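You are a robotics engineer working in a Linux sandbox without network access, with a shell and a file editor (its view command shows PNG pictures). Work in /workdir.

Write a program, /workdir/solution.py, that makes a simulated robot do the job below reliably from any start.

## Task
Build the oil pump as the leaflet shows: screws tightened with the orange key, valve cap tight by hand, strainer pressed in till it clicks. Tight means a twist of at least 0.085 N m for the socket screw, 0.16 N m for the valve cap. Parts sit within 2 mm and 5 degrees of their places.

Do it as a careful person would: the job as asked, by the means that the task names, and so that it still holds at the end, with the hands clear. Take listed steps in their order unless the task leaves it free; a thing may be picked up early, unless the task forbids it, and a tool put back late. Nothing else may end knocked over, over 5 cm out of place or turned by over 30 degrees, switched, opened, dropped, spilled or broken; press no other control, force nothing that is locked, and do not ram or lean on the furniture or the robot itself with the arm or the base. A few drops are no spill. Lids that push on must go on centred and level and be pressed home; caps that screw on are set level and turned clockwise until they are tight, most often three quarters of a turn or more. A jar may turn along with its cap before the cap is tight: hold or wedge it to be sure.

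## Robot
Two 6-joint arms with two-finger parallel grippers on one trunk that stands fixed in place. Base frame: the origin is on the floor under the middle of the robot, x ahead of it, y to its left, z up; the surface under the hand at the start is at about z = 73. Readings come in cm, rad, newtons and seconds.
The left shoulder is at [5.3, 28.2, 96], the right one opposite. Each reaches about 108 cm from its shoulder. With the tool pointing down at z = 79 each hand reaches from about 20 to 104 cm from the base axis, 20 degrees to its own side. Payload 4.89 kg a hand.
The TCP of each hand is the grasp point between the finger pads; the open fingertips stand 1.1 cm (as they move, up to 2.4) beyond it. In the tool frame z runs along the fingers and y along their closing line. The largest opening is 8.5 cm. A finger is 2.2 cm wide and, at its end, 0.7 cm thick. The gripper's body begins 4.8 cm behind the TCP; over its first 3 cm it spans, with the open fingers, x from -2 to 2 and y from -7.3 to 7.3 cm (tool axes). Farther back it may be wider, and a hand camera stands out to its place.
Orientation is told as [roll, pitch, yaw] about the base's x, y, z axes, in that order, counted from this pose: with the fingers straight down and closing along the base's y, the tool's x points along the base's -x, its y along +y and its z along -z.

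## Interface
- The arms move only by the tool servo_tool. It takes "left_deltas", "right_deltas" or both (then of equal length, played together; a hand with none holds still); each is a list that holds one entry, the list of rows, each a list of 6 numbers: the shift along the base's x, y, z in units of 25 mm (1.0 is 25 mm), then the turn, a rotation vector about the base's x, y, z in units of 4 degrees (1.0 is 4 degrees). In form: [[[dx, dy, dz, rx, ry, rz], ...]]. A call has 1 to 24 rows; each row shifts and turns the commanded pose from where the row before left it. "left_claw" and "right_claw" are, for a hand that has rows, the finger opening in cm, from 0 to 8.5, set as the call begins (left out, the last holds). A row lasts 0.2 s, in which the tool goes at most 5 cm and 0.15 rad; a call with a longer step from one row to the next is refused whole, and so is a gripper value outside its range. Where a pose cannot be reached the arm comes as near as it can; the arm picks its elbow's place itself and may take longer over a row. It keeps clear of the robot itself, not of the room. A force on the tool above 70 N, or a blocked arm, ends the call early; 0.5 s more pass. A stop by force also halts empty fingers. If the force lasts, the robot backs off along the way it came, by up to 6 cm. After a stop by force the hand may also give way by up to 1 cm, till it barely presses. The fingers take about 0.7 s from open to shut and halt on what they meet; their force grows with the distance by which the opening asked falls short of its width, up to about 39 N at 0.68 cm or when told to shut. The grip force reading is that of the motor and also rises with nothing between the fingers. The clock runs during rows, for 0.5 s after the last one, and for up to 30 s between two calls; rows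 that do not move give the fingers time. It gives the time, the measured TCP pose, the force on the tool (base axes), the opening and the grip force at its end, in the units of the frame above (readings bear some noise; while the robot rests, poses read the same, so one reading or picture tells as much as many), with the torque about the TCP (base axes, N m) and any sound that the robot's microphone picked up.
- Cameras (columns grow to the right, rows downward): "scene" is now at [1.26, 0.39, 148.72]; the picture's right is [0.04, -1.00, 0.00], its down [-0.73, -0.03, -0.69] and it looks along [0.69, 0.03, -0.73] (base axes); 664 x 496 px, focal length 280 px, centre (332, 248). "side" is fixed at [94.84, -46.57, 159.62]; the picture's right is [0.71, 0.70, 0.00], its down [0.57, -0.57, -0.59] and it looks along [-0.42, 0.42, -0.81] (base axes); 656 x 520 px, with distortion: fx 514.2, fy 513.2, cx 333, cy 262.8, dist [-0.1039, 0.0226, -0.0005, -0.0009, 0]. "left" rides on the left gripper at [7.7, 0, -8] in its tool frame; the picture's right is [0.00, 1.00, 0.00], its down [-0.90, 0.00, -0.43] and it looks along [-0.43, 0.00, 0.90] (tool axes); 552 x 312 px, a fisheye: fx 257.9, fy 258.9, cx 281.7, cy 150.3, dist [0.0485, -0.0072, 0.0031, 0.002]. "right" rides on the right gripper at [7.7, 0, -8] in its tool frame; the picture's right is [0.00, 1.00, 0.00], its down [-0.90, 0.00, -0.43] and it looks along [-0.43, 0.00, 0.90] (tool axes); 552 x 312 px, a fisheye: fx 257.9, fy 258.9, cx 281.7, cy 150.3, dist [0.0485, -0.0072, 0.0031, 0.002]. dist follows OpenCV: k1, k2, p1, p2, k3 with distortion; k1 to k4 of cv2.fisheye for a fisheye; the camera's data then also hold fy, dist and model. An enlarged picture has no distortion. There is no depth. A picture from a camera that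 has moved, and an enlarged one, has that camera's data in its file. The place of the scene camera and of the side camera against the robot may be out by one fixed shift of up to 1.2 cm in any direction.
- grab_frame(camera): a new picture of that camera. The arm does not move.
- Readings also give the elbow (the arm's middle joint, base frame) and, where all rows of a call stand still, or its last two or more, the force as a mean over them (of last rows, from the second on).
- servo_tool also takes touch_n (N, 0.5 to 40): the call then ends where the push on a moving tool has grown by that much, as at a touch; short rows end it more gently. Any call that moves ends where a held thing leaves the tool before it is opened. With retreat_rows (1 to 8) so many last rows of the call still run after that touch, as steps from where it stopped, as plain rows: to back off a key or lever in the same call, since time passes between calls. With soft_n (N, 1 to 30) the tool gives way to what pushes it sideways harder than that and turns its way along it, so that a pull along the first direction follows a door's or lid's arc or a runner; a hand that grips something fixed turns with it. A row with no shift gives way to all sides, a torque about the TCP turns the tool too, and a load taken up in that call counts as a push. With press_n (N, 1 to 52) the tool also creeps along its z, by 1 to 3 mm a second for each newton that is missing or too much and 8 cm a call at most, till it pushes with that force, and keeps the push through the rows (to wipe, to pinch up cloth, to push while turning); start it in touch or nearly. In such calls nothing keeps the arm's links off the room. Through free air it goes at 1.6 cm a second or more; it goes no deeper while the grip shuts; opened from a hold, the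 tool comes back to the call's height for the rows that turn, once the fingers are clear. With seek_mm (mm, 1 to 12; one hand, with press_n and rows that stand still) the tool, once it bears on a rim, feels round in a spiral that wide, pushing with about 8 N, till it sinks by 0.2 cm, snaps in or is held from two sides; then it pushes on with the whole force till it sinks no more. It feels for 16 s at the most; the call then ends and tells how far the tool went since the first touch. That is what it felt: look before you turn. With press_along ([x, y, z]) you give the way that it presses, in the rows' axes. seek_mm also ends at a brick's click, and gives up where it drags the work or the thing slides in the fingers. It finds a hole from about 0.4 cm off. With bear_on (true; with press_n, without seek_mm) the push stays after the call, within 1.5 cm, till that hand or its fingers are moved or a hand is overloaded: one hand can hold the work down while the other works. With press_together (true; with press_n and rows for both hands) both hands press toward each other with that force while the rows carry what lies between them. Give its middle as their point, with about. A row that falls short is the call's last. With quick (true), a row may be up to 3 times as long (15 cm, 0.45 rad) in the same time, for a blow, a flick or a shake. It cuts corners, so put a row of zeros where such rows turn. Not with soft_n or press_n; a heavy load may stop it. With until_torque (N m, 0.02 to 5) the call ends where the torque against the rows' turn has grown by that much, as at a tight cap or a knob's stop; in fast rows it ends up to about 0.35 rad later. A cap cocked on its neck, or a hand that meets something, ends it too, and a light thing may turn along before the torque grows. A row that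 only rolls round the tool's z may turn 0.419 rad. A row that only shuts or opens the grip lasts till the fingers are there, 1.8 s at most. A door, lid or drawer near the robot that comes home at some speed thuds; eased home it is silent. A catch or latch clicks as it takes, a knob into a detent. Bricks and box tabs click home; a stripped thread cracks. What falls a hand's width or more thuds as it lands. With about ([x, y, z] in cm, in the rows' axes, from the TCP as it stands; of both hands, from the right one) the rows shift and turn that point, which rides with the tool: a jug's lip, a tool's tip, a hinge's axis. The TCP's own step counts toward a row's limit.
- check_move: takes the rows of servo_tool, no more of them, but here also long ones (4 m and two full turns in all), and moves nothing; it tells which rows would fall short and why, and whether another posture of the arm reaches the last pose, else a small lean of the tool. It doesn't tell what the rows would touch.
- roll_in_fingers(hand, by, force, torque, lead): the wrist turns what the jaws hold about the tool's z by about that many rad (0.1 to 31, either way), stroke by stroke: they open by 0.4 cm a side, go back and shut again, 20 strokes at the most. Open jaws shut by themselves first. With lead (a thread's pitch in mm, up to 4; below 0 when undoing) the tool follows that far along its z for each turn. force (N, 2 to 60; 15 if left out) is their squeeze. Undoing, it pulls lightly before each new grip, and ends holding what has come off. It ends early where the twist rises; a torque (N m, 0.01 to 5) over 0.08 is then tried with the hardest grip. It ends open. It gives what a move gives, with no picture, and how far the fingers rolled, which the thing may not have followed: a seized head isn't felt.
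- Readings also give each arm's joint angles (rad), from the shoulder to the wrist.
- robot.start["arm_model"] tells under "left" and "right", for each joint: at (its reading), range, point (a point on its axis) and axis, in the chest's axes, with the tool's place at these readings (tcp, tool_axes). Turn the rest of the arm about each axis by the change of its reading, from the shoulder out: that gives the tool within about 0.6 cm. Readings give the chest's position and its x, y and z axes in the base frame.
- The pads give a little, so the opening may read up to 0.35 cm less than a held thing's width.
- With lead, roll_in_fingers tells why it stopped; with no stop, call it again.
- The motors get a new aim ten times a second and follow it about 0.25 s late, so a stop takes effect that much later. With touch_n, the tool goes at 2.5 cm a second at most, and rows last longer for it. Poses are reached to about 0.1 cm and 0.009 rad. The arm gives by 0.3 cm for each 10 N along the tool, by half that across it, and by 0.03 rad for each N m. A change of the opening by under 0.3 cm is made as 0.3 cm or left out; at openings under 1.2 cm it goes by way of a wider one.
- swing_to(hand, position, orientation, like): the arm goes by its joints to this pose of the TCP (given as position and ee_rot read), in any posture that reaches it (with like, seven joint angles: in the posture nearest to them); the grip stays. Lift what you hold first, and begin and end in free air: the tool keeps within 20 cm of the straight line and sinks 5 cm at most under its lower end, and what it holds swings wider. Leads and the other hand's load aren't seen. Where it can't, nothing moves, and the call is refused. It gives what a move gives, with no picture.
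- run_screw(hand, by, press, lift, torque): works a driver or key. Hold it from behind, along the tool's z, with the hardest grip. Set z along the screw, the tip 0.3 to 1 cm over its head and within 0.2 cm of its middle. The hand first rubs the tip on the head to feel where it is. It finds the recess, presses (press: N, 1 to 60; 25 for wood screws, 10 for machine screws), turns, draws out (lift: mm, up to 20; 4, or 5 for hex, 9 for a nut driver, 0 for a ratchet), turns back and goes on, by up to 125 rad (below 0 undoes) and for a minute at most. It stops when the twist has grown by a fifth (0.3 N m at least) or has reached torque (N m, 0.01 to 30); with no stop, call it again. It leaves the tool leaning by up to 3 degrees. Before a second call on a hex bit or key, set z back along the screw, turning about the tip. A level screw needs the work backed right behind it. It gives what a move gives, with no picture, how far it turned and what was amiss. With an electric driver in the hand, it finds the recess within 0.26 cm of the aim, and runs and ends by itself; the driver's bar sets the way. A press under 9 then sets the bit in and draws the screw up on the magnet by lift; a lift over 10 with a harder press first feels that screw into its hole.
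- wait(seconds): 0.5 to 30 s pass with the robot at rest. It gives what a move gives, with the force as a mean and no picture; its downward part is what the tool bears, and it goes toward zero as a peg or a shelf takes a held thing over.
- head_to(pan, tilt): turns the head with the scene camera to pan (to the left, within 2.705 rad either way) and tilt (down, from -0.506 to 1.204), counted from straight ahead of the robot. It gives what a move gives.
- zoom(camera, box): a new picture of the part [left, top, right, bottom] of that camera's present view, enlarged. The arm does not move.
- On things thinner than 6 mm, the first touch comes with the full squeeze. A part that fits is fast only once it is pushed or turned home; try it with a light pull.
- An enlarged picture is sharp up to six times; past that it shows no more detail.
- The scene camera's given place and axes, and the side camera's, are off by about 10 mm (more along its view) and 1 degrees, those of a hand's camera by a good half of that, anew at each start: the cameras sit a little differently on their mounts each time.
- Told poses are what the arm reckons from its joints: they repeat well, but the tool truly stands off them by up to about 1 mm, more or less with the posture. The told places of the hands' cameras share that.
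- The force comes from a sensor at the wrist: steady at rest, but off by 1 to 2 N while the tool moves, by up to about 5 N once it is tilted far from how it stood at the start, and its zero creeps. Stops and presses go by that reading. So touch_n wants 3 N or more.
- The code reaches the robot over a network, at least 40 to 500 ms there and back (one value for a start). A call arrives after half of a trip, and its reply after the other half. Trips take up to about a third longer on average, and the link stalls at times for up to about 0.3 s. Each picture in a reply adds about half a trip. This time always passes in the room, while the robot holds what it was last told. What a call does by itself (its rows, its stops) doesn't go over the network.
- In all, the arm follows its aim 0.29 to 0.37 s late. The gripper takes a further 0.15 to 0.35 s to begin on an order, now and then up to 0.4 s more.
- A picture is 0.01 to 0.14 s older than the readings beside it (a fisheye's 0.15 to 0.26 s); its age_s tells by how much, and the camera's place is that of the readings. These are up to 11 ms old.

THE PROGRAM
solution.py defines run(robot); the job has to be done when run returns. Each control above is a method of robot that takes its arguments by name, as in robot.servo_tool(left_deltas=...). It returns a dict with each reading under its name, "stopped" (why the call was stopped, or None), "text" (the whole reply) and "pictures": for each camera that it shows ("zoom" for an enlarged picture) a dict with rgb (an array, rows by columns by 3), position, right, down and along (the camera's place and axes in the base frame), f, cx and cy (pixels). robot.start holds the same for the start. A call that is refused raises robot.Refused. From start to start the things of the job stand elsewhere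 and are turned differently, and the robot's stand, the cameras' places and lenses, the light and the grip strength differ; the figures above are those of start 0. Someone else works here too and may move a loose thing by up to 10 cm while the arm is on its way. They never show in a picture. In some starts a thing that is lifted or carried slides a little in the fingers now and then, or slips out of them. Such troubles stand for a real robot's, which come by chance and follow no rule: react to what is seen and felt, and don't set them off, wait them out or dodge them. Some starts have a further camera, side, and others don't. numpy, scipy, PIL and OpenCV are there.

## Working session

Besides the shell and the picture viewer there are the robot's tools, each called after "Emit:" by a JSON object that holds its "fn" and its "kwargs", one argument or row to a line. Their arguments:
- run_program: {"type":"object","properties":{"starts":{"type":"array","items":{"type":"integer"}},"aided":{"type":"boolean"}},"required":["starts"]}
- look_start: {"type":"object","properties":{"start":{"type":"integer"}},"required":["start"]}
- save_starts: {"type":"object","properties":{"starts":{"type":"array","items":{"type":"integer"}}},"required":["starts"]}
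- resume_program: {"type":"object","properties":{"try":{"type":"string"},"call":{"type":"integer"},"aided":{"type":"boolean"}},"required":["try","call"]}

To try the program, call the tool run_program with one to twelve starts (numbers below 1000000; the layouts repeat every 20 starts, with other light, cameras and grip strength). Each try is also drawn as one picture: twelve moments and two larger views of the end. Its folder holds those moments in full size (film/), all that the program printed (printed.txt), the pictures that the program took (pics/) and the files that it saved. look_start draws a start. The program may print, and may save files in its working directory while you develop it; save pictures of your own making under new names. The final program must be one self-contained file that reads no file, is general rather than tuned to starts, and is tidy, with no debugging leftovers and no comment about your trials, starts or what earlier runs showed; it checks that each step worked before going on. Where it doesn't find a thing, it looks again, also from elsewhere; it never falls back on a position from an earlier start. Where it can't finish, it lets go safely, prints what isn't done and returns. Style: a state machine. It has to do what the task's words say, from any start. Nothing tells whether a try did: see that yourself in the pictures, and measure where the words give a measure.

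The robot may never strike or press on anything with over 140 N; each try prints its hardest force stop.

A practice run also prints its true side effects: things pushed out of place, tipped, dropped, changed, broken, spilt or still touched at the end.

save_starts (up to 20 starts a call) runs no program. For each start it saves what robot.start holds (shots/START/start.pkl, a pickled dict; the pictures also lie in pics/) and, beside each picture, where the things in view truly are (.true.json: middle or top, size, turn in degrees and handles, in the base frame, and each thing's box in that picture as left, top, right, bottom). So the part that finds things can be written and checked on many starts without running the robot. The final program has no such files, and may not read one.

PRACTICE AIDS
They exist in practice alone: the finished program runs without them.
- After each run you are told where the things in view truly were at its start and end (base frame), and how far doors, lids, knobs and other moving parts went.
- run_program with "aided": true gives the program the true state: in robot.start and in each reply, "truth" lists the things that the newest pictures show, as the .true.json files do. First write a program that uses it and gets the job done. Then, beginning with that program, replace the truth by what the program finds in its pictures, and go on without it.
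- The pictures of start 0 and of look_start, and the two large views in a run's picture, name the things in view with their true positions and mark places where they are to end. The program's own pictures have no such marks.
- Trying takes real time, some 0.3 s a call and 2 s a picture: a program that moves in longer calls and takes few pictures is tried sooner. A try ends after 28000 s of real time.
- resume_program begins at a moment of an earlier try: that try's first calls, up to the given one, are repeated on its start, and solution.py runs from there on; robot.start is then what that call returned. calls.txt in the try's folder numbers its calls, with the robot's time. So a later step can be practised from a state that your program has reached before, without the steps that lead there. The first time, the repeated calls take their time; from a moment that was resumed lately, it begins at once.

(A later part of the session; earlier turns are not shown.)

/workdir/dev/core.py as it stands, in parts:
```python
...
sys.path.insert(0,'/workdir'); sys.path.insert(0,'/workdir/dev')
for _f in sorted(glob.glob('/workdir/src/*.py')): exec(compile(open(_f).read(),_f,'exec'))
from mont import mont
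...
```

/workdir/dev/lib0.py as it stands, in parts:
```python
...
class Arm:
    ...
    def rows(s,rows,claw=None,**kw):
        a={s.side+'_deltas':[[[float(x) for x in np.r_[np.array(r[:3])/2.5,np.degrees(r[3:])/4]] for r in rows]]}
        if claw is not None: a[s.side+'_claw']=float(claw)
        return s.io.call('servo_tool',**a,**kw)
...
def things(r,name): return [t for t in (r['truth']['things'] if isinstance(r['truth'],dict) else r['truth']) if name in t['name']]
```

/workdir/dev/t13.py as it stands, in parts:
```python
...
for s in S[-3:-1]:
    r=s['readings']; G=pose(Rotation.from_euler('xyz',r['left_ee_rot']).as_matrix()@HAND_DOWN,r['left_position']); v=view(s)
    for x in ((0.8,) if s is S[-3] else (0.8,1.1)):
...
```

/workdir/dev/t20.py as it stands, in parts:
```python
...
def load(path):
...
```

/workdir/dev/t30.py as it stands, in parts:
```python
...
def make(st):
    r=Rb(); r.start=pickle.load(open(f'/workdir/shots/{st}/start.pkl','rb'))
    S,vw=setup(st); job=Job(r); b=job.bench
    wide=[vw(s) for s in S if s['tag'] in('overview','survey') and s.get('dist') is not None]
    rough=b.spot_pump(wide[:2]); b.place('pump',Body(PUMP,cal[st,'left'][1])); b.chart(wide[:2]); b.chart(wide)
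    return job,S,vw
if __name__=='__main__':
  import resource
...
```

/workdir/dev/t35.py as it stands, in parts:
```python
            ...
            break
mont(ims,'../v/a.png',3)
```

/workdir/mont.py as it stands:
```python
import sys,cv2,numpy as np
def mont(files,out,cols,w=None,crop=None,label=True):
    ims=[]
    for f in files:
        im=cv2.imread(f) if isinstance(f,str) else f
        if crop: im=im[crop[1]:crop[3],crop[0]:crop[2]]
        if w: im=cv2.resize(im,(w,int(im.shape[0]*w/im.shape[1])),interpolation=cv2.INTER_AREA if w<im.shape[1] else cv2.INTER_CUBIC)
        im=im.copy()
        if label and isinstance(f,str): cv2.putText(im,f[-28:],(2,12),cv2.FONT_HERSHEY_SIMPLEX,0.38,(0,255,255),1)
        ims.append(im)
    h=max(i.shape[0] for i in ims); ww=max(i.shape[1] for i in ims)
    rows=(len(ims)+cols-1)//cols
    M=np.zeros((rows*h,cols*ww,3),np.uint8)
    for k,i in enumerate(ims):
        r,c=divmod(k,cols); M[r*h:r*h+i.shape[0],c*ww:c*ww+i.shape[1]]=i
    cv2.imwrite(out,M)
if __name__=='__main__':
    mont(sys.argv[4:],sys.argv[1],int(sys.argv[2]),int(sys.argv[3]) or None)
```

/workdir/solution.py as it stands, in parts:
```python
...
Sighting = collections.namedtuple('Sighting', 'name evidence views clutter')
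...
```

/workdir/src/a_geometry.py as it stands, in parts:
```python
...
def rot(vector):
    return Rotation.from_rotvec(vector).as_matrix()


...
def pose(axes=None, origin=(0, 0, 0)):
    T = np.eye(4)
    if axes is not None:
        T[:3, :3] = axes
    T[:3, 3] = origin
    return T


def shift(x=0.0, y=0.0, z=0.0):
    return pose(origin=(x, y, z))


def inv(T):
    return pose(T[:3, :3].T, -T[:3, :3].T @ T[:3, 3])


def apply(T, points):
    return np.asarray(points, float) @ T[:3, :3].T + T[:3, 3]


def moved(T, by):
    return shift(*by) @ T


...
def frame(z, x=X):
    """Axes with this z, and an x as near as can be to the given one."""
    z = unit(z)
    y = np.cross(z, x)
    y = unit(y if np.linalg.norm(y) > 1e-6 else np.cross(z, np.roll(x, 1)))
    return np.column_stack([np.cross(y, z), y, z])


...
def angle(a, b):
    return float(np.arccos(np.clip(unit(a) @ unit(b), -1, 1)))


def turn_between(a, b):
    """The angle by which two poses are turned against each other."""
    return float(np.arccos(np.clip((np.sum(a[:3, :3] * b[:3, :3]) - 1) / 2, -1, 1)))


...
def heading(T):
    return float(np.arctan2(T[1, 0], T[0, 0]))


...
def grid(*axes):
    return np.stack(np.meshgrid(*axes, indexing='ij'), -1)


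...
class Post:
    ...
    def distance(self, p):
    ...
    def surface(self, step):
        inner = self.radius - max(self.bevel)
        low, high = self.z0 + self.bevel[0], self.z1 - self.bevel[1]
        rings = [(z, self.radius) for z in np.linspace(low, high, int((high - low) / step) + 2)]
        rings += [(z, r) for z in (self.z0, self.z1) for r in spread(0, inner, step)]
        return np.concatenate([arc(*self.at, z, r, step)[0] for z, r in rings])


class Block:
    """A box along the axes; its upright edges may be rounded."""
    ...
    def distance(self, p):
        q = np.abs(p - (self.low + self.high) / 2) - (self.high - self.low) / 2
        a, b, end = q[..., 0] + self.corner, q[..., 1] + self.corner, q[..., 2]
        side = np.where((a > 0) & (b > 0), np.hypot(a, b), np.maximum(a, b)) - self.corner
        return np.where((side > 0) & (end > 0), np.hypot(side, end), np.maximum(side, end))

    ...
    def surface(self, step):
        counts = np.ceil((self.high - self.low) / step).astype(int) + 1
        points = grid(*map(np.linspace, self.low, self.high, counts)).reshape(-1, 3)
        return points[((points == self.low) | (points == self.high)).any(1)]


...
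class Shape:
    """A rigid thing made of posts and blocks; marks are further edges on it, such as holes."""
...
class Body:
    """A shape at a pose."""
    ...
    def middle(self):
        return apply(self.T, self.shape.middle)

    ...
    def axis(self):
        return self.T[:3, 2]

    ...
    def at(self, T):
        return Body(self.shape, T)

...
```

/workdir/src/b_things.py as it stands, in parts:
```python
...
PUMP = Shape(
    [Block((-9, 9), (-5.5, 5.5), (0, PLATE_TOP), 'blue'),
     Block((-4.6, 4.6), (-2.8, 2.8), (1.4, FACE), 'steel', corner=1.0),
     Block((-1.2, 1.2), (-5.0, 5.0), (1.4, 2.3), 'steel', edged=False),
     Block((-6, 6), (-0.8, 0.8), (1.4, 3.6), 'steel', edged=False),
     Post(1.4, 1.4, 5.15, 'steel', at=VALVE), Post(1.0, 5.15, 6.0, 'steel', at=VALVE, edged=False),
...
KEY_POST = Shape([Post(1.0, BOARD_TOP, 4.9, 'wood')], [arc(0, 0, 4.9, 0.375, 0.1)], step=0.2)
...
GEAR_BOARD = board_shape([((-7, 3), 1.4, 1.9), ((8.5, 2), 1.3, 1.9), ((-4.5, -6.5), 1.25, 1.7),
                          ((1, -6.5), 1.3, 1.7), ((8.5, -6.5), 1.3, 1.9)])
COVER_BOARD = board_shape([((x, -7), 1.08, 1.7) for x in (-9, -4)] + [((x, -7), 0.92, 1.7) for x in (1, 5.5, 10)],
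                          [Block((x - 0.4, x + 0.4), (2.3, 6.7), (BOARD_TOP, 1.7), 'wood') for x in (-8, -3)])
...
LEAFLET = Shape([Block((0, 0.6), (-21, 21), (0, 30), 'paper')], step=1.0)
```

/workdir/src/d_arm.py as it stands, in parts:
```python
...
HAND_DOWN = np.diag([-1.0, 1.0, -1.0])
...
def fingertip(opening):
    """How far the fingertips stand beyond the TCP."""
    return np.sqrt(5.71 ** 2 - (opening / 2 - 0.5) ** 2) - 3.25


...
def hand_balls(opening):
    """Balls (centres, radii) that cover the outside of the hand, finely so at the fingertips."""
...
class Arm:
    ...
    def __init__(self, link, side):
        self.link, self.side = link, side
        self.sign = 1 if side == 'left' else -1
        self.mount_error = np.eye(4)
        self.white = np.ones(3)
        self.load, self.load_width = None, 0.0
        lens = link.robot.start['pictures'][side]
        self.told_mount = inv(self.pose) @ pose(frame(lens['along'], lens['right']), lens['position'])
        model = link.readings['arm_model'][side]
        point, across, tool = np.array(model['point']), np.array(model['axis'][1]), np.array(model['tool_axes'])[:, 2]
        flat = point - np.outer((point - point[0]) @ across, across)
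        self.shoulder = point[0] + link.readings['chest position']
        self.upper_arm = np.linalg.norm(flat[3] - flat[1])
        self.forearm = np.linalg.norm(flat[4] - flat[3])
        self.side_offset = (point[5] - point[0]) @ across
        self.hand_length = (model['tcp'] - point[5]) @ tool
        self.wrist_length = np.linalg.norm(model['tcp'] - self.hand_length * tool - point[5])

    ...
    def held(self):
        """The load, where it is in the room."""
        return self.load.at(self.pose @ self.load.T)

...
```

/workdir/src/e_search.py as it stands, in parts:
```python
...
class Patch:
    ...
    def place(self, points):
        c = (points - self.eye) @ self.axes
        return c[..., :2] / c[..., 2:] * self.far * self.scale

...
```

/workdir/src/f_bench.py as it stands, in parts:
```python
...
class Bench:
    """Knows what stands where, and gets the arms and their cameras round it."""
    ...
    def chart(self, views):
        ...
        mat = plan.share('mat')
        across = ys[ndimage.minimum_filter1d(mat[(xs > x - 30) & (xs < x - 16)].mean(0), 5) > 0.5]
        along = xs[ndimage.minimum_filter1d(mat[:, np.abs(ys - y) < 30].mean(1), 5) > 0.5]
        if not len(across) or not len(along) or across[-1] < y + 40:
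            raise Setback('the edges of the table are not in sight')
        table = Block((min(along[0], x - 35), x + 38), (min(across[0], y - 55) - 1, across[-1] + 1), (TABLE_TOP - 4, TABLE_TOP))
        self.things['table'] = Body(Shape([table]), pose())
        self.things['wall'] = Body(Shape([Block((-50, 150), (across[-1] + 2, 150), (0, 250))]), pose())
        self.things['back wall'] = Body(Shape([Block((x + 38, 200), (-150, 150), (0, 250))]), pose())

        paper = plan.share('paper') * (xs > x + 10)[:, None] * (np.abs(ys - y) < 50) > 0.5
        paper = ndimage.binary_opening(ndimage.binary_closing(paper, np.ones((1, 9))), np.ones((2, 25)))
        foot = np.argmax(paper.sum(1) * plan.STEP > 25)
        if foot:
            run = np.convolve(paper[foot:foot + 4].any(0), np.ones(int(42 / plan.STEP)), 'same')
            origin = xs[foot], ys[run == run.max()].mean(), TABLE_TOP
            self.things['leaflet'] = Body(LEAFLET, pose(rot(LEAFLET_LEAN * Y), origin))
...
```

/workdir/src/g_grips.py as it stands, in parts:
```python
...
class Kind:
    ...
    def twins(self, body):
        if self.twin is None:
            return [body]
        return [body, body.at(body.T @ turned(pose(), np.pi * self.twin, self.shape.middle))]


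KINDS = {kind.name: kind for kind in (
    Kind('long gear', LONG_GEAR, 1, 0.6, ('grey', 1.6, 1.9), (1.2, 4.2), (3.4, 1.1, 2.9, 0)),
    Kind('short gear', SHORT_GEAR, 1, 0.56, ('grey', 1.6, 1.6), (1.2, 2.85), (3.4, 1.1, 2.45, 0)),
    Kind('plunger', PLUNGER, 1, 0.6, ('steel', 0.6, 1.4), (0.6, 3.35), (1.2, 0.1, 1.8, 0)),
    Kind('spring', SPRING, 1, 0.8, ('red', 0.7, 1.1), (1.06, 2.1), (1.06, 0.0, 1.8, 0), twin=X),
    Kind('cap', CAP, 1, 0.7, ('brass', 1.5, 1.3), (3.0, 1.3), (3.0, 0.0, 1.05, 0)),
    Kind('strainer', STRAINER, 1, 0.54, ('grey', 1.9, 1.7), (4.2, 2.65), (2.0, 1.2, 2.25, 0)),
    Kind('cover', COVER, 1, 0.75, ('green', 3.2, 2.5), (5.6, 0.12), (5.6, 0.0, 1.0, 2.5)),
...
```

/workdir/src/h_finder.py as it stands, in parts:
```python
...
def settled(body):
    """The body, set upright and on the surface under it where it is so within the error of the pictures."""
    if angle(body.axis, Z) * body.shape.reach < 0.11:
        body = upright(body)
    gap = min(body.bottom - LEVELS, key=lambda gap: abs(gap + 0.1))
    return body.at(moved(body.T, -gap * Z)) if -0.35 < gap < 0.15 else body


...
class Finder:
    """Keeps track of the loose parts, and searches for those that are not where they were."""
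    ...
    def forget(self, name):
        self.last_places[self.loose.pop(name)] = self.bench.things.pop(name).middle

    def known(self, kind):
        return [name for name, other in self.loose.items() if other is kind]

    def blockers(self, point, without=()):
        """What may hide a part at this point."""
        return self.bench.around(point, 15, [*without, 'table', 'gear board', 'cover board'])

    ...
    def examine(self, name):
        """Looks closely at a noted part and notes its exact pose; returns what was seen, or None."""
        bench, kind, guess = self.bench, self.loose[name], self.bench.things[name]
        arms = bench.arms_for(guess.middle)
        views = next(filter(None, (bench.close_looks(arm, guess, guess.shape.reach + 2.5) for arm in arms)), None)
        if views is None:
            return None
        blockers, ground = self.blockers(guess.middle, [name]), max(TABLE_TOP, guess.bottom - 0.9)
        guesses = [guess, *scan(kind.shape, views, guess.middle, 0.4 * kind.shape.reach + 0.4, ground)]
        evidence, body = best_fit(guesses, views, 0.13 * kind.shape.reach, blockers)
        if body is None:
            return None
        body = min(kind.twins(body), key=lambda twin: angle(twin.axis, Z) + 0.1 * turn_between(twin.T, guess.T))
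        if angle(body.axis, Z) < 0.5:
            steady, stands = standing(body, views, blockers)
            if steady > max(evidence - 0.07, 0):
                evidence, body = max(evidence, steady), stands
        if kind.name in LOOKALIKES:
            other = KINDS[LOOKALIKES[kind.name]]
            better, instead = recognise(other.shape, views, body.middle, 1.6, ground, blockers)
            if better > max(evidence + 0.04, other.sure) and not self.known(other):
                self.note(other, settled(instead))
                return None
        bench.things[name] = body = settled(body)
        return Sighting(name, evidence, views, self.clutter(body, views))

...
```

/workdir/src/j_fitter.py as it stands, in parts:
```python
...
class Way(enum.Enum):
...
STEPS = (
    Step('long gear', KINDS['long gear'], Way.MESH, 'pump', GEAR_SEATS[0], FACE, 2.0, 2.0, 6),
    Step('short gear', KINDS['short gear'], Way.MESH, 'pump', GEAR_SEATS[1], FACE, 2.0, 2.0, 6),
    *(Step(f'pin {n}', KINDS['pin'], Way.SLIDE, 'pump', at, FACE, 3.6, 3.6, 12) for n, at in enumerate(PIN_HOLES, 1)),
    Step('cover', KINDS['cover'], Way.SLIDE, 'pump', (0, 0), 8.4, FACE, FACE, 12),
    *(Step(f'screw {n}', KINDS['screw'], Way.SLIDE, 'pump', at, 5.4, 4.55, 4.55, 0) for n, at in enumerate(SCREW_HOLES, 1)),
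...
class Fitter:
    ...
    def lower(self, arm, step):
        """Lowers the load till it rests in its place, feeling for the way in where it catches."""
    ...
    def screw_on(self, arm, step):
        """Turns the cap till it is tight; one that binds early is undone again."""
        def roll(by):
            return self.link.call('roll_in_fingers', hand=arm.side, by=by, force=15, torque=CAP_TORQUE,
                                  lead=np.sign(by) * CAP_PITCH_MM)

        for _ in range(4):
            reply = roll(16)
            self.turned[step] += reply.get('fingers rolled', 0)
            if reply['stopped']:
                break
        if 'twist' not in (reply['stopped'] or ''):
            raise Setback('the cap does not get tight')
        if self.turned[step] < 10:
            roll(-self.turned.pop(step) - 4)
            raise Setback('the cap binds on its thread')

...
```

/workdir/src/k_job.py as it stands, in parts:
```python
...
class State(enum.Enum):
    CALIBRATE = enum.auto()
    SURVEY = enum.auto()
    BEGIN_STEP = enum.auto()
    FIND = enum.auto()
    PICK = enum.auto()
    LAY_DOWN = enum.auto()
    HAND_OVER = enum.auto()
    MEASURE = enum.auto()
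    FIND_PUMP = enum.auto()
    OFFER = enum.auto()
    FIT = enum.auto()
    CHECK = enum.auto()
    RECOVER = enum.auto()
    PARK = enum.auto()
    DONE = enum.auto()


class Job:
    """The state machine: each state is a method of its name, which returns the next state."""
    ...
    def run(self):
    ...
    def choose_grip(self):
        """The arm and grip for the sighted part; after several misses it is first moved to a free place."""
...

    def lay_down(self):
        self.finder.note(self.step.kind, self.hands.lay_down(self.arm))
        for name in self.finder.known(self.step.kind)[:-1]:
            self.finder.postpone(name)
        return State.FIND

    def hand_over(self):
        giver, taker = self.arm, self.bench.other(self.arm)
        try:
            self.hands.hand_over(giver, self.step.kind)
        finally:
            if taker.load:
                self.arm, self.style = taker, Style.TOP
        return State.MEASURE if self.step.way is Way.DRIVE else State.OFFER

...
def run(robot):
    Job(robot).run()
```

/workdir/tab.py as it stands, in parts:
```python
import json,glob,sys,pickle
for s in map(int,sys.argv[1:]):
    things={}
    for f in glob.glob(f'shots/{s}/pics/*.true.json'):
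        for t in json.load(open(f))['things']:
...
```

```bash
cd /workdir/dev && sed -i 's/if steady > max(evidence - 0.07, 0):/if steady > max(evidence - 0.12, 0):/' ../src/h_finder.py && cat > mock.py <<'E'
# kinematic stand-in for the robot with oracle vision: checks the logic and the planning
import glob,pickle,sys,time,traceback
for _f in sorted(glob.glob('/workdir/src/*.py')): exec(compile(open(_f).read(),_f,'exec'))
np.set_printoptions(precision=2,suppress=True,linewidth=170)
LYING={'long gear':(68,122,90),'short gear':(55,125,90),'plunger':(96,84),'spring':(90,),'cap':(90,),'strainer':(67,),'pin':(90,),'screw':(79,)}
class Stop(BaseException): pass
class Mock:
    class Refused(Exception): pass
    def __init__(s,st,seed,scatter=0,trouble=0,verbose=False):
        s.rng=np.random.default_rng(seed); s.start=pickle.load(open(f'/workdir/shots/{st}/start.pkl','rb')); W=pickle.load(open(f'/workdir/dev/world{st}.pkl','rb'))
        s.fixed={n:Body(sh,W[n]) for n,sh in(('pump',PUMP),('gear board',GEAR_BOARD),('cover board',COVER_BOARD),('post',KEY_POST),('leaflet',LEAFLET))}
        s.fixed['table']=Body(Shape([Block(*zip(*W['table']))]),pose()); s.fixed['wall']=Body(Shape([Block((-50,150),(W['wall'],150),(0,250))]),pose())
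        s.fixed['back wall']=Body(Shape([Block((W['table'][1][0],200),(-150,150),(0,250))]),pose())
        s.parts=[[KINDS[k],Body(KINDS[k].shape,T)] for k,T in W['parts']]
        key=[p for p in s.parts if p[0].name=='key'][0][1]; s.fixed['post']=Body(KEY_POST,pose(None,(*key.T[:2,3],73)))
        s.T={a:pose(Rotation.from_euler('xyz',s.start[a+'_ee_rot']).as_matrix()@HAND_DOWN,s.start[a+'_position']) for a in('left','right')}
        s.mount={a:inv(s.T[a])@pose(frame(s.start['pictures'][a]['along'],s.start['pictures'][a]['right']),s.start['pictures'][a]['position']) for a in s.T}
        s.open=dict.fromkeys(s.T,8.53); s.held={}; s.clock=0; s.calls=0; s.pics=0; s.turn=collections.Counter(); s.trouble=trouble; s.notes=[]; s.verbose=verbose; s.tag=''; s.done=set()
        for p in s.parts:
            if p[0].name!='key' and s.rng.random()<scatter: s.drop(p,p[1].middle,10,p[0].name=='screw' or s.rng.random()<.5)
    def note(s,t):
        s.notes.append(f'{s.tag}: {t}')
        if s.verbose: print('   !',t)
    def drop(s,p,near,far,lying=True):
        k,b=p
        for i in range(3000):
            tilt=np.radians(s.rng.choice(LYING[k.name])) if lying and k.name in LYING else np.pi/2 if k.name=='key' else 0
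            x=Body(k.shape,pose(rot(s.rng.uniform(0,6.3)*Z)@rot(tilt*X))); c=near+np.append(s.rng.uniform(-1,1,2)*(far+i/100),0)
            x=x.at(moved(x.T,c-x.middle)); x=x.at(moved(x.T,(s.rng.choice([73,73.9])+.01-x.bottom)*Z))
            pts=apply(x.T,k.shape.surface(.2)); low=pts[pts[:,2]<x.bottom+.12]
            if min(o.distance(pts).min() for o in s.bodies([p]))>-.001 and np.min([o.distance(low) for o in s.fixed.values()],0).max()<.16 and x.middle[0]<s.fixed['leaflet'].T[0,3]-2: p[1]=x; return
    def bodies(s,without=()): return list(s.fixed.values())+[p[1] for p in s.parts if not any(p is q for q in without)]
    def reply(s,stopped=None,text='',**more):
        s.calls+=1
        if s.calls>4000: raise Stop('too many calls')
        r=dict(stopped=stopped,text=text,clock=s.clock,pictures={},**more)
        for a,T in s.T.items(): r.update({a+'_position':T[:3,3].tolist(),a+'_ee_rot':Rotation.from_matrix(T[:3,:3]@HAND_DOWN).as_euler('xyz').tolist(),a+'_width':s.open[a]})
        return r
    def seat(s,p):
        for step in STEPS:
            if step.kind is p[0]:
                o=apply(inv(s.fixed[step.base].T@shift(*step.at)),p[1].T[:3,3])
                if np.hypot(*o[:2])<.2 and abs(p[1].axis[2])>.99: return step,o[2]
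        return None,0
    def claw(s,a,w):
        if a in s.held:
            if w>s.open[a]+.1:
                p=s.held.pop(a)[0]; s.open[a]=w
                if not any(p is q[0] for q in s.held.values()):
                    step,z=s.seat(p)
                    if step and z<step.mouth: p[1]=p[1].at(moved(p[1].T,(min(z,step.rest)-z)*Z))
                    elif min(o.distance(apply(p[1].T,p[0].shape.surface(.2))).min() for o in s.bodies([p]))>.3: s.note('dropped '+p[0].name); s.drop(p,p[1].middle,5)
            return
        if w<s.open[a]:
            best=None
            for p in s.parts:
                q=apply(inv(s.T[a])@p[1].T,p[0].shape.surface(.1)); tip=fingertip(p[0].top[0])
                q=q[(np.abs(q[:,0])<1.1)&(q[:,2]<tip)&(q[:,2]>tip-3.7)&(np.abs(q[:,1])<s.open[a]/2+.05)]
                if len(q) and np.ptp(q[:,1])>w: best=p,np.ptp(q[:,1]),(q[:,1].max()+q[:,1].min())/2
            if best:
                p,s.open[a],off=best
                if not any(p is q[0] for q in s.held.values()): p[1]=p[1].at(moved(p[1].T,-off*s.T[a][:3,1]))
                s.held[a]=p,inv(s.T[a])@p[1].T; return
        s.open[a]=w
    def put(s,a,T):
        s.T[a]=T
        if a in s.held: p,G=s.held[a]; p[1]=p[1].at(T@G)
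    def hit(s,a):
        T=s.T[a]; own=[s.held[a][0]] if a in s.held else []
        pts,rad=hand_balls(round(s.open[a],1)); pts=apply(T,pts)
        for name,o in [*s.fixed.items(),*((p[0].name,p[1]) for p in s.parts if not any(p is q for q in own))]:
            if o.distance(T[:3,3])<26 and (o.distance(pts)-rad*.3).min()<-.06: return 'hand',name
        if own:
            p=own[0]; step,z=s.seat(p)
            if step: return ('load','seat') if z<(step.rest if step.way is not Way.DRIVE else 0)-.02 and step.title not in s.done else None
            pts=apply(p[1].T,p[0].shape.surface(.3))
            for name,o in [*s.fixed.items(),*((q[0].name,q[1]) for q in s.parts if q is not p)]:
                if o.distance(T[:3,3])<15 and o.distance(pts).min()<-.12: return 'load',name
    def servo_tool(s,**k):
        s.clock+=.9; rows={a:k[a+'_deltas'][0] for a in s.T if a+'_deltas' in k}; n=len(next(iter(rows.values())))
        assert 1<=n<=24 and all(len(r)==n for r in rows.values())
        for a in rows:
            for r in rows[a]:
                if np.linalg.norm(r[:3])*2.5>5 or np.radians(np.linalg.norm(r[3:])*4)>.15: raise s.Refused(f'row too long {r}')
            if a+'_claw' in k: s.claw(a,k[a+'_claw']); s.clock+=.8
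        for i in range(n):
            for a in rows:
                r=np.array(rows[a][i]); old=s.T[a]; s.clock+=max(.2,np.linalg.norm(r[:3]) if 'touch_n' in k else 0)/len(rows)
                if not r.any(): continue
                s.put(a,pose(rot(np.radians(4*r[3:]))@old[:3,:3],old[:3,3]+2.5*r[:3])); h=s.hit(a)
                if h and 'press_n' not in k:
                    if h[1]!='seat' and not(s.tag.endswith('LAY_DOWN') and h==('load','table')): s.note(f'{a} {h} {"touch" if "touch_n" in k else "CRASH"}')
                    s.put(a,old); return s.reply('force')
                if s.trouble and a in s.held and 'touch_n' not in k and s.rng.random()<.002*s.trouble and len(s.held)==1:
                    p=s.held.pop(a)[0]; s.note('(slip) '+p[0].name); s.open[a]=0.03; s.drop(p,p[1].middle,5); return s.reply('the held thing left')
        if s.trouble and s.tag.endswith('PICK') and 'touch_n' not in k and not s.held and s.rng.random()<.03*s.trouble:
            p=min(s.parts,key=lambda p:np.linalg.norm(p[1].middle-s.T[a][:3,3]))
            if p[0].name!='key' and not s.seat(p)[0] and np.linalg.norm(p[1].middle-s.T[a][:3,3])>3: s.note('(moved) '+p[0].name); s.drop(p,p[1].middle,7,abs(p[1].axis[2])<.9)
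        if 'press_n' in k and a in s.held:
            step,z=s.seat(s.held[a][0])
            if step and step.way is Way.CLICK and k['press_n']>=19 and step.title not in s.done:
                s.done.add(step.title); s.put(a,moved(s.T[a],(step.home-z)*Z)); return s.reply(text='heard: snap\n')
        return s.reply()
    def wait(s,seconds): s.clock+=seconds; return s.reply()
    def run_screw(s,hand,**k):
        s.clock+=60; step,z=s.seat(s.held[hand][0]); assert step and step.way is Way.DRIVE and 6.6<z<7.6,(step,z)
        s.turn[step.title]+=1; s.put(hand,moved(s.T[hand],(5.65-z)*Z)@pose(rot(s.rng.normal(0,.03,3)*(1,1,0))))
        tight=s.turn[step.title]>2
        if tight: s.done.add(step.title)
        return s.reply('the twist has grown' if tight else None,turned=11.)
    def roll_in_fingers(s,hand,**k):
        s.clock+=50; s.turn['cap']+=1; p=s.held[hand][0] if hand in s.held else s.cap; s.cap=p; s.held.pop(hand,None); s.open[hand]=3.8
        d=-.275*Z; p[1]=p[1].at(moved(p[1].T,d)); s.T[hand]=moved(s.T[hand],d)
        return s.reply('the twist at the wrist rose' if s.turn['cap']>1 else None,**{'fingers rolled':12.})
    def pic(s,a,name,box=None):
        s.clock+=.5; s.pics+=1; C=s.T[a]@s.mount[a]; r=s.reply()
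        r['pictures']={name:dict(rgb=np.zeros((552,552,3),np.uint8),position=C[:3,3],right=C[:3,0],along=C[:3,2],f=300,cx=276,cy=276)}; return r
    def zoom(s,camera,box):
        assert 0<=box[0]<box[2]<=552 and 0<=box[1]<box[3]<=312,box
        return s.pic(camera,'zoom')
    def grab_frame(s,camera): return s.pic(camera,camera)
R=None
def truth_of(body):
    c=[b for b in R.bodies() if b.shape is body.shape]; return min(c,key=lambda b:np.linalg.norm(b.middle-body.middle))
def fit(body,views,slack,blockers=(),give=(1,1,1,.5,.5,.5),axes=None,about=None):
    assert views and all(isinstance(v,View) for v in views); [b.T for b in blockers]
    t=truth_of(body); k=[k for k in KINDS.values() if k.shape is body.shape]
    if k: t=min(k[0].twins(t),key=lambda x:turn_between(x.T,body.T) if not x.shape.round else angle(x.axis,body.axis))
    if body.shape is KEY_POST: t=t.at(pose(body.T[:3,:3],t.T[:3,3]))
    if body.shape.round: t=t.at(pose(frame(t.axis,body.T[:3,0]),t.T[:3,3]))
    if np.linalg.norm(t.middle-body.middle)>2*slack+.2 or turn_between(t.T,body.T)>(.4 if give[3]>1e-3 else .03 if k else .4): return body,.05
    return t.at(moved(t.T,R.rng.normal(0,.015,3))),.7
def colour_match(body,views,blockers=()): return .6*(np.linalg.norm(truth_of(body).middle-body.middle)<.15)
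def scan(shape,views,centre,span,ground,keep=4): return [b for b in R.bodies() if b.shape is shape and np.linalg.norm((b.middle-centre)[:2])<span+.5]
def blobs(views,stuff,radius,table,known,count):
    eye=np.mean([v.eye for v in views],0)+(8,0,0)
    return [p[1].middle for p in R.parts if p[0].blob[0]==stuff and np.abs(p[1].middle-eye)[:2].max()<26]
def calibrate(pump,views,slack,blockers=()): return R.fixed['pump'],np.eye(4),.8
def mat_colour(*a): return np.ones(3)
Bench.spot_pump=lambda s,v:R.fixed['pump'].at(R.fixed['pump'].T)
def _chart(s,v): s.things.update({n:b for n,b in R.fixed.items() if n!='pump'})
Bench.chart=_chart; Bench.refine_board=lambda *a:None
Finder.clutter=lambda s,b,v:np.zeros((0,3))
_cal=Bench.calibrate
def _c(s,arm): _cal(s,arm); arm.mount_error=np.eye(4); return np.eye(4)
Bench.calibrate=_c
def wrap(name):
    f=getattr(Job,name)
    def g(s):
        R.tag=f'{s.step.title if s.step else ""} {name.upper()}'; t=time.process_time(); c=R.clock
        try: return f(s)
        except Setback as e: R.note(f'setback {e}'); raise
        except Exception: R.note('BUG '+traceback.format_exc()[-700:]); raise Stop('bug')
        finally:
            R.states[name]+=1; R.cpu[name]+=time.process_time()-t
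            if R.verbose: print(R.tag,s.arm.side,'%.0fs cpu %.1f'%(R.clock-c,time.process_time()-t),flush=True)
    setattr(Job,name,g)
for _s in State:
    if _s is not State.DONE: wrap(_s.name.lower())
def play(st,seed,scatter=0,trouble=0,verbose=False):
    global R,print
    R=Mock(st,seed,scatter,trouble,verbose); R.states=collections.Counter(); R.cpu=collections.Counter(); t=time.time()
    import io
    try:
        with contextlib.redirect_stdout(sys.stdout if verbose else io.StringIO()): job=Job(R); R.job=job; job.run()
    except Stop as e: R.note(f'STOP {e}')
    bad=[p[0].name for p in R.parts if not R.seat(p)[0]]
    print(f'== {st} {seed}','OK' if not bad and not job.todo and not job.undone else f'FAIL {bad}',f'{R.clock:.0f}s {R.calls} calls {R.pics} pics cpu {time.time()-t:.0f}',{k:R.states[k] for k in('hand_over','lay_down','measure','find')},flush=True)
    for n,c in list(collections.Counter(R.notes).items())[:12]: print('    ',n,f'x{c}' if c>1 else '')
if __name__=='__main__':
    sc,tr=float(sys.argv[1]),float(sys.argv[2])
    for a in sys.argv[3:]:
        st,_,seed=a.rstrip('v').partition(':'); play(int(st),int(seed or 0),sc,tr,a.endswith('v'))
E
export OMP_NUM_THREADS=1 OPENBLAS_NUM_THREADS=1; timeout 500 python3 mock.py 0 0 2v 2>&1 | tail -100
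```

```text
   ! left ('load', 'screw') touch
   ! left ('load', 'screw') touch
key back in its post RECOVER left 8s cpu 0.1
key back in its post FIND left 18s cpu 0.4
   ! left ('load', 'screw') touch
   ! left ('load', 'screw') touch
   ! setback the part does not come free
key back in its post PICK left 13s cpu 0.1
key back in its post: the part does not come free
   ! left ('load', 'screw') touch
   ! left ('load', 'screw') touch
key back in its post RECOVER left 8s cpu 0.1
key back in its post FIND left 18s cpu 0.4
   ! left ('load', 'screw') touch
   ! left ('load', 'screw') touch
   ! setback the part does not come free
key back in its post PICK left 13s cpu 0.1
key back in its post: the part does not come free
   ! left ('load', 'screw') touch
   ! left ('load', 'screw') touch
key back in its post RECOVER left 8s cpu 0.1
key back in its post FIND left 18s cpu 0.4
   ! left ('load', 'screw') touch
   ! left ('load', 'screw') touch
   ! setback the part does not come free
key back in its post PICK left 13s cpu 0.1
key back in its post: the part does not come free
   ! left ('load', 'screw') touch
   ! left ('load', 'screw') touch
key back in its post RECOVER left 8s cpu 0.1
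key back in its post FIND left 18s cpu 0.4
   ! left ('load', 'screw') touch
   ! left ('load', 'screw') touch
   ! setback the part does not come free
key back in its post PICK left 13s cpu 0.1
key back in its post: the part does not come free
   ! left ('load', 'screw') touch
   ! left ('load', 'screw') touch
key back in its post RECOVER left 8s cpu 0.1
key back in its post FIND left 18s cpu 0.4
   ! left ('load', 'screw') touch
   ! left ('load', 'screw') touch
   ! setback the part does not come free
key back in its post PICK left 13s cpu 0.1
key back in its post: the part does not come free
   ! left ('load', 'screw') touch
   ! left ('load', 'screw') touch
key back in its post RECOVER left 8s cpu 0.1
key back in its post FIND left 18s cpu 0.4
   ! left ('load', 'screw') touch
   ! left ('load', 'screw') touch
   ! setback the part does not come free
key back in its post PICK left 13s cpu 0.1
key back in its post: the part does not come free
   ! left ('load', 'screw') touch
   ! left ('load', 'screw') touch
key back in its post RECOVER left 8s cpu 0.1
key back in its post FIND left 18s cpu 0.4
   ! left ('load', 'screw') touch
   ! left ('load', 'screw') touch
   ! setback the part does not come free
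key back in its post PICK left 13s cpu 0.1
key back in its post: the part does not come free
   ! left ('load', 'screw') touch
   ! left ('load', 'screw') touch
key back in its post RECOVER left 8s cpu 0.1
key back in its post FIND left 18s cpu 0.4
   ! left ('load', 'screw') touch
   ! left ('load', 'screw') touch
   ! setback the part does not come free
key back in its post PICK left 13s cpu 0.1
key back in its post: the part does not come free
   ! left ('load', 'screw') touch
   ! left ('load', 'screw') touch
key back in its post RECOVER left 8s cpu 0.1
key back in its post FIND left 18s cpu 0.4
   ! left ('load', 'screw') touch
   ! left ('load', 'screw') touch
   ! setback the part does not come free
key back in its post PICK left 13s cpu 0.1
key back in its post: the part does not come free
Giving up: the part does not come free
   ! left ('load', 'screw') touch
   ! left ('load', 'screw') touch
   ! left ('load', 'table') touch
   ! left ('load', 'table') touch
Not done: screw 1 tight, screw 2 tight, screw 3 tight, plunger, spring, valve cap, strainer, key back in its post
key back in its post PARK left 17s cpu 0.4
== 2 0 FAIL ['plunger', 'spring', 'cap', 'strainer', 'key'] 1488s 1004 calls 411 pics cpu 27 {'hand_over': 3, 'lay_down': 1, 'measure': 1, 'find': 29}
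     screw 1 tight FIT: right ('load', 'screw') touch x2
     screw 1 tight FIT: setback the key sticks in the screw 
     screw 1 tight RECOVER: right ('load', 'screw') touch x2
     screw 1 tight PICK: left ('load', 'screw') touch x18
     screw 1 tight PICK: setback the part does not come free x9
     screw 1 tight RECOVER: left ('load', 'screw') touch x16
     key back in its post RECOVER: left ('load', 'screw') touch x20
     key back in its post PICK: left ('load', 'screw') touch x20
     key back in its post PICK: setback the part does not come free x10
     key back in its post PARK: left ('load', 'screw') touch x2
     key back in its post PARK: left ('load', 'table') touch x2
```

```bash
cd /workdir/dev && python3 - <<'E'
s=open('mock.py').read()
s=s.replace('''                if o.distance(T[:3,3])<15 and o.distance(pts).min()<-.12: return''','''                if p[0].name=='key' and name=='screw' and np.linalg.norm((o.T-p[1].T)[:2,3])<.6: continue
                if o.distance(T[:3,3])<15 and o.distance(pts).min()<-.12: return''')
s=s.replace('rot(s.rng.normal(0,.03,3)*(1,1,0))','rot(s.rng.normal(0,.012,3)*(1,1,0))')
open('mock.py','w').write(s)
E
export OMP_NUM_THREADS=1 OPENBLAS_NUM_THREADS=1; (timeout 570 python3 mock.py 0 0 0 1 2 3 4 6 > o1.txt 2>&1 &) ; timeout 570 python3 mock.py 0 0 7 9 12 13 16 17 > o2.txt 2>&1; sleep 10; cat o1.txt o2.txt | cut -c1-200 | head -120
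```

```text
== 0 0 OK 1559s 584 calls 221 pics cpu 23 {'hand_over': 4, 'lay_down': 0, 'measure': 3, 'find': 13}
== 1 0 OK 1688s 638 calls 232 pics cpu 33 {'hand_over': 6, 'lay_down': 1, 'measure': 3, 'find': 14}
     screw 3 LAY_DOWN: right ('hand', 'table') touch x2
== 2 0 OK 1564s 593 calls 223 pics cpu 25 {'hand_over': 3, 'lay_down': 1, 'measure': 3, 'find': 14}
== 3 0 OK 1629s 627 calls 227 pics cpu 27 {'hand_over': 3, 'lay_down': 2, 'measure': 3, 'find': 20}
     screw 2 LAY_DOWN: right ('hand', 'table') touch x2
     valve cap FIND: setback the left arm finds no clear way x5
== 4 0 FAIL ['plunger', 'spring', 'cap', 'strainer', 'screw'] 611s 391 calls 145 pics cpu 30 {'hand_over': 2, 'lay_down': 1, 'measure': 0, 'find': 18}
== 7 0 FAIL ['plunger', 'spring', 'cap', 'strainer', 'screw'] 600s 375 calls 147 pics cpu 23 {'hand_over': 2, 'lay_down': 2, 'measure': 0, 'find': 18}
     screw 2 LAY_DOWN: setback the right arm finds no clear way 
     screw 2 LAY_DOWN: right ('hand', 'table') touch x2
     screw 3 PICK: setback there is no room to grip the part x10
== 9 0 FAIL ['plunger', 'spring', 'cap', 'strainer', 'cover', 'screw', 'screw', 'screw'] 381s 256 calls 109 pics cpu 16 {'hand_over': 1, 'lay_down': 0, 'measure': 0, 'find': 14}
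     cover PICK: setback there is no room to grip the part x10
== 12 0 FAIL ['cap', 'strainer'] 1736s 884 calls 456 pics cpu 33 {'hand_over': 4, 'lay_down': 2, 'measure': 3, 'find': 16}
     screw 2 LAY_DOWN: right ('hand', 'table') touch x2
     screw 3 PICK: right ('hand', 'key') CRASH 
     screw 3 PICK: setback the right arm was stopped: force 
     screw 3 LAY_DOWN: right ('hand', 'table') touch x2
     spring CHECK: setback the part is not at its place 
     spring FIND: setback no spring is to be seen x2
== 13 0 OK 1660s 640 calls 233 pics cpu 30 {'hand_over': 5, 'lay_down': 1, 'measure': 3, 'find': 15}
     pin 1 PICK: right ('hand', 'key') touch x2
     pin 1 PICK: setback the fingers met something on their way to the part 
     screw 3 LAY_DOWN: right ('hand', 'table') touch x2
== 16 0 OK 1668s 652 calls 237 pics cpu 31 {'hand_over': 4, 'lay_down': 2, 'measure': 3, 'find': 18}
     screw 1 LAY_DOWN: right ('hand', 'table') touch x2
     screw 3 PICK: setback the right arm finds no clear way x3
     screw 3 LAY_DOWN: right ('hand', 'table') touch x2
== 17 0 FAIL ['plunger', 'spring', 'cap', 'strainer', 'cover', 'screw', 'screw', 'screw'] 528s 322 calls 117 pics cpu 16 {'hand_over': 3, 'lay_down': 0, 'measure': 0, 'find': 14}
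     cover PICK: right ('hand', 'key') CRASH x10
     cover PICK: setback the right arm was stopped: force x10
```

```bash
cd /workdir/dev && python3 - <<'E'
s=open('mock.py').read()
s=s.replace("Body(KEY_POST,pose(None,(*key.T[:2,3],73)))","Body(KEY_POST,pose(W['post'][:3,:3],(*key.T[:2,3],73)))")
s=s.replace("o=apply(inv(s.fixed[step.base].T@shift(*step.at)),p[1].T[:3,3])","o=apply(inv(s.fixed[step.base].T@shift(*step.at)),max(p[0].twins(p[1]),key=lambda x:x.axis[2]).T[:3,3])")
s=s.replace("h==('load','table')","h[1]=='table'")
open('mock.py','w').write(s)
E
cat > t36.py <<'E'
from mock import *
import mock,json
from mont import mont
def top(bodies,c,r=6,n=300):
    g=grid(np.linspace(r,-r,n)+c[0],np.linspace(r,-r,n)+c[1],[0.])[:,:,0]; h=np.zeros((n,n))
    for b in bodies:
        if b.distance(c)<r*1.6:
            for z in np.arange(73.05,84,.15):
                if b.shape.reach>40: continue
                h=np.where(b.distance(g+z*Z)<0,np.maximum(h,z-72.6),h)
    return cv2.applyColorMap((255*np.clip(h/5,0,1)**.7).astype(np.uint8),cv2.COLORMAP_TURBO)
if __name__=='__main__':
  ims=[]
  for st in (0,1,2,3,4,6,7,9,12,13,16,17):
    R=mock.R=Mock(st,0); job=Job(R); b=job.bench; mock._chart(b,0); b.place('pump',R.fixed['pump'])
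    names=[job.finder.note(*p) for p in R.parts]
    key=b.things[job.finder.known(KINDS['key'])[0]]; line='%d key yaw %.0f'%(st,np.degrees(heading(inv(b.things['cover board'].T)@key.T)))
    for n in names:
        k=job.finder.loose[n]; job.step=[s for s in STEPS if s.kind is k][0]; job.sighting=Sighting(n,1,[],np.zeros((0,3)))
        try: arm,g=job.choose_grip(); r=g.style.name
        except Setback: r='NONE'
        if r in('NONE','ROUGH'):
            line+=f' {n}:{r}'; im=top(R.bodies(),b.things[n].middle,7 if k.name=='cover' else 4); cv2.putText(im,f'{st} {n} {r}',(2,14),0,.5,(255,255,255)); ims.append(im)
        if k.name!='key': job.finder.forget(n)
    print(line,flush=True)
  mont(ims,'../v/a.png',5)
E
export OMP_NUM_THREADS=1 OPENBLAS_NUM_THREADS=1; cat o1.txt | tail -8 | cut -c1-200; PYTHONPATH=.. python3 t36.py; cd ..; for s in $(seq 0 19); do python3 tab.py $s | grep -E "hex key|board" | awk '{printf "%s ", $0}' | sed -E 's/\[[^]]*\]//g; s/ +/ /g'; echo; done
```

```text
== 2 0 OK 1564s 593 calls 223 pics cpu 25 {'hand_over': 3, 'lay_down': 1, 'measure': 3, 'find': 14}
== 3 0 OK 1629s 627 calls 227 pics cpu 27 {'hand_over': 3, 'lay_down': 2, 'measure': 3, 'find': 20}
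     screw 2 LAY_DOWN: right ('hand', 'table') touch x2
     valve cap FIND: setback the left arm finds no clear way x5
== 4 0 FAIL ['plunger', 'spring', 'cap', 'strainer', 'screw'] 611s 391 calls 145 pics cpu 30 {'hand_over': 2, 'lay_down': 1, 'measure': 0, 'find': 18}
     screw 2 LAY_DOWN: right ('hand', 'table') touch x2
     screw 3 PICK: setback the right arm finds no clear way x10
== 6 0 OK 1602s 609 calls 227 pics cpu 23 {'hand_over': 4, 'lay_down': 1, 'measure': 3, 'find': 14}
 pump cover parts board -90.0 0 pump gear parts board -94.0 0 t-handled hex key -90.0 0 
 pump cover parts board -90.0 0 pump gear parts board -90.0 0 t-handled hex key -90.0 0 
 pump gear parts board -87.0 0 t-handled hex key -89.0 0 
 pump cover parts board -87.0 0 pump gear parts board -89.0 0 t-handled hex key -87.0 0 
 pump cover parts board -90.0 0 pump gear parts board -89.0 0 t-handled hex key -90.0 0 
 pump cover parts board -94.0 0 pump gear parts board -90.0 0 t-handled hex key -94.0 0 
 pump cover parts board -90.0 0 t-handled hex key -90.0 0 
 pump cover parts board -86.0 0 pump gear parts board -91.0 0 t-handled hex key -86.0 0 
 pump cover parts board -90.0 0 t-handled hex key -90.0 0 
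 pump cover parts board -90.0 0 t-handled hex key -90.0 0 
 pump cover parts board -90.0 0 pump gear parts board -86.0 0 t-handled hex key -90.0 0 
 pump cover parts board -86.0 0 pump gear parts board -90.0 0 t-handled hex key -86.0 0 
 pump cover parts board -90.0 0 pump gear parts board -90.0 0 t-handled hex key -90.0 0 
 pump gear parts board -94.0 0 t-handled hex key -90.0 0 
 pump cover parts board -90.0 0 t-handled hex key -90.0 0 
 pump cover parts board -90.0 0 pump gear parts board -90.0 0 t-handled hex key -90.0 0 
 pump cover parts board -90.0 0 pump gear parts board -94.0 0 t-handled hex key -90.0 0 
 pump cover parts board -90.0 0 pump gear parts board -93.0 0 t-handled hex key -90.0 0 
 pump cover parts board -90.0 0 t-handled hex key -90.0 0 
 pump cover parts board -90.0 0 pump gear parts board -86.0 0 t-handled hex key -90.0 0 Traceback (most recent call last):
  File "/workdir/dev/t36.py", line 1, in <module>
    from mock import *
  File "/workdir/dev/mock.py", line 3, in <module>
    for _f in sorted(glob.glob('/workdir/src/*.py')): exec(compile(open(_f).read(),_f,'exec'))
                                                      ~~~~^^^^^^^^^^^^^^^^^^^^^^^^^^^^^^^^^^^^
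  File "/workdir/src/a_geometry.py", line 14, in <module>
    import cv2
ModuleNotFoundError: No module named 'cv2'
```

View /workdir/v/a.png

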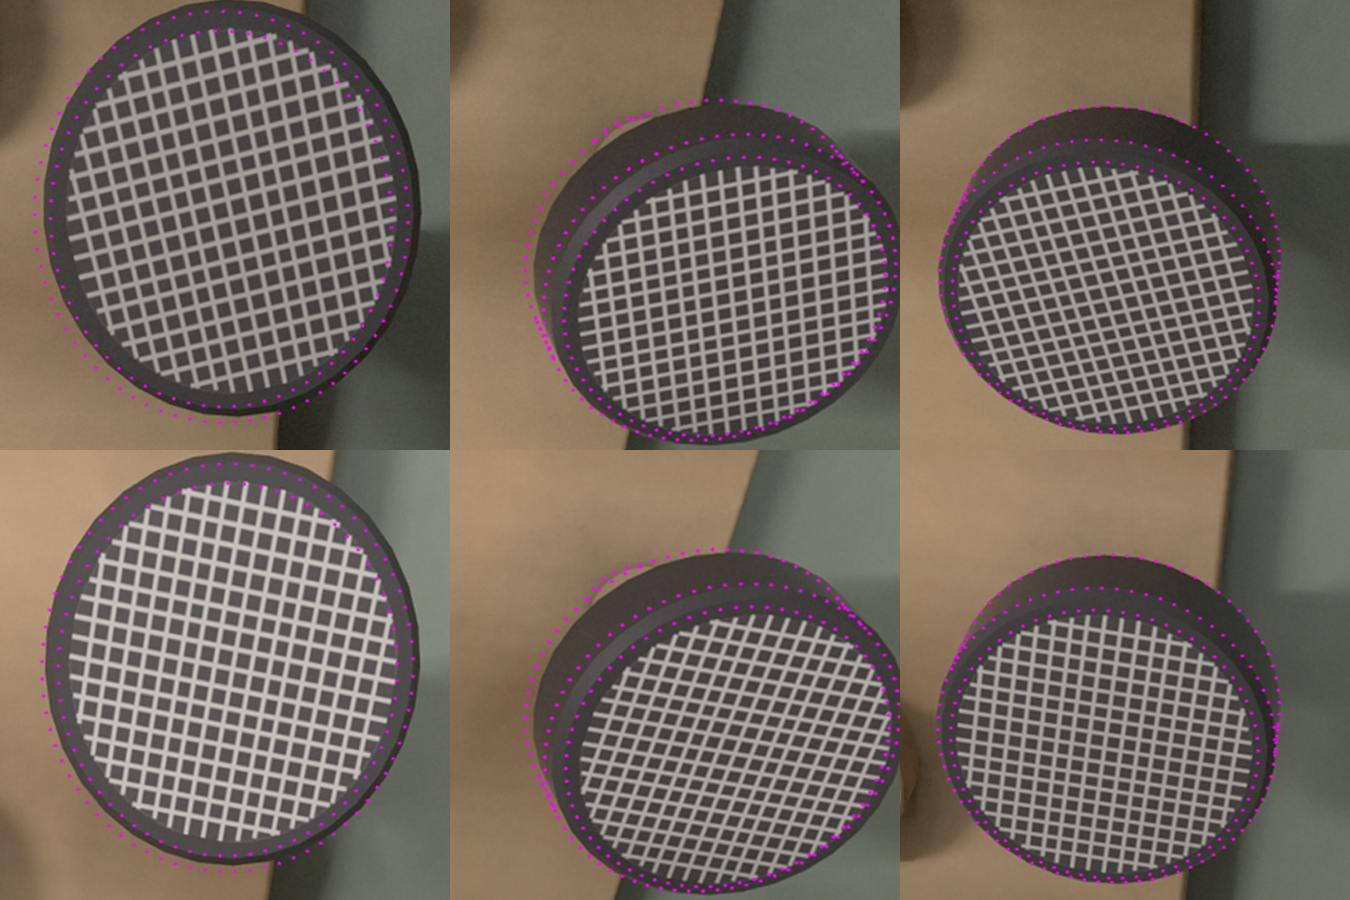

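```bash
cd /workdir/dev && sed -i 's/^from mont import mont/sys.path.append("\/workdir"); from mont import mont/' t36.py && export OMP_NUM_THREADS=1 OPENBLAS_NUM_THREADS=1; python3 t36.py
```

```text
0 key yaw 0
1 key yaw -0 screw 12:ROUGH
2 key yaw 0 screw 11:ROUGH
3 key yaw -0 cap 5:ROUGH
4 key yaw 0 screw 11:ROUGH
6 key yaw 0 screw 11:ROUGH
7 key yaw 0 screw 12:NONE
9 key yaw 0 screw 10:ROUGH
12 key yaw 0 cap 5:ROUGH screw 11:ROUGH screw 12:ROUGH
13 key yaw 0
16 key yaw -0 screw 10:ROUGH
17 key yaw -0 screw 10:ROUGH
```

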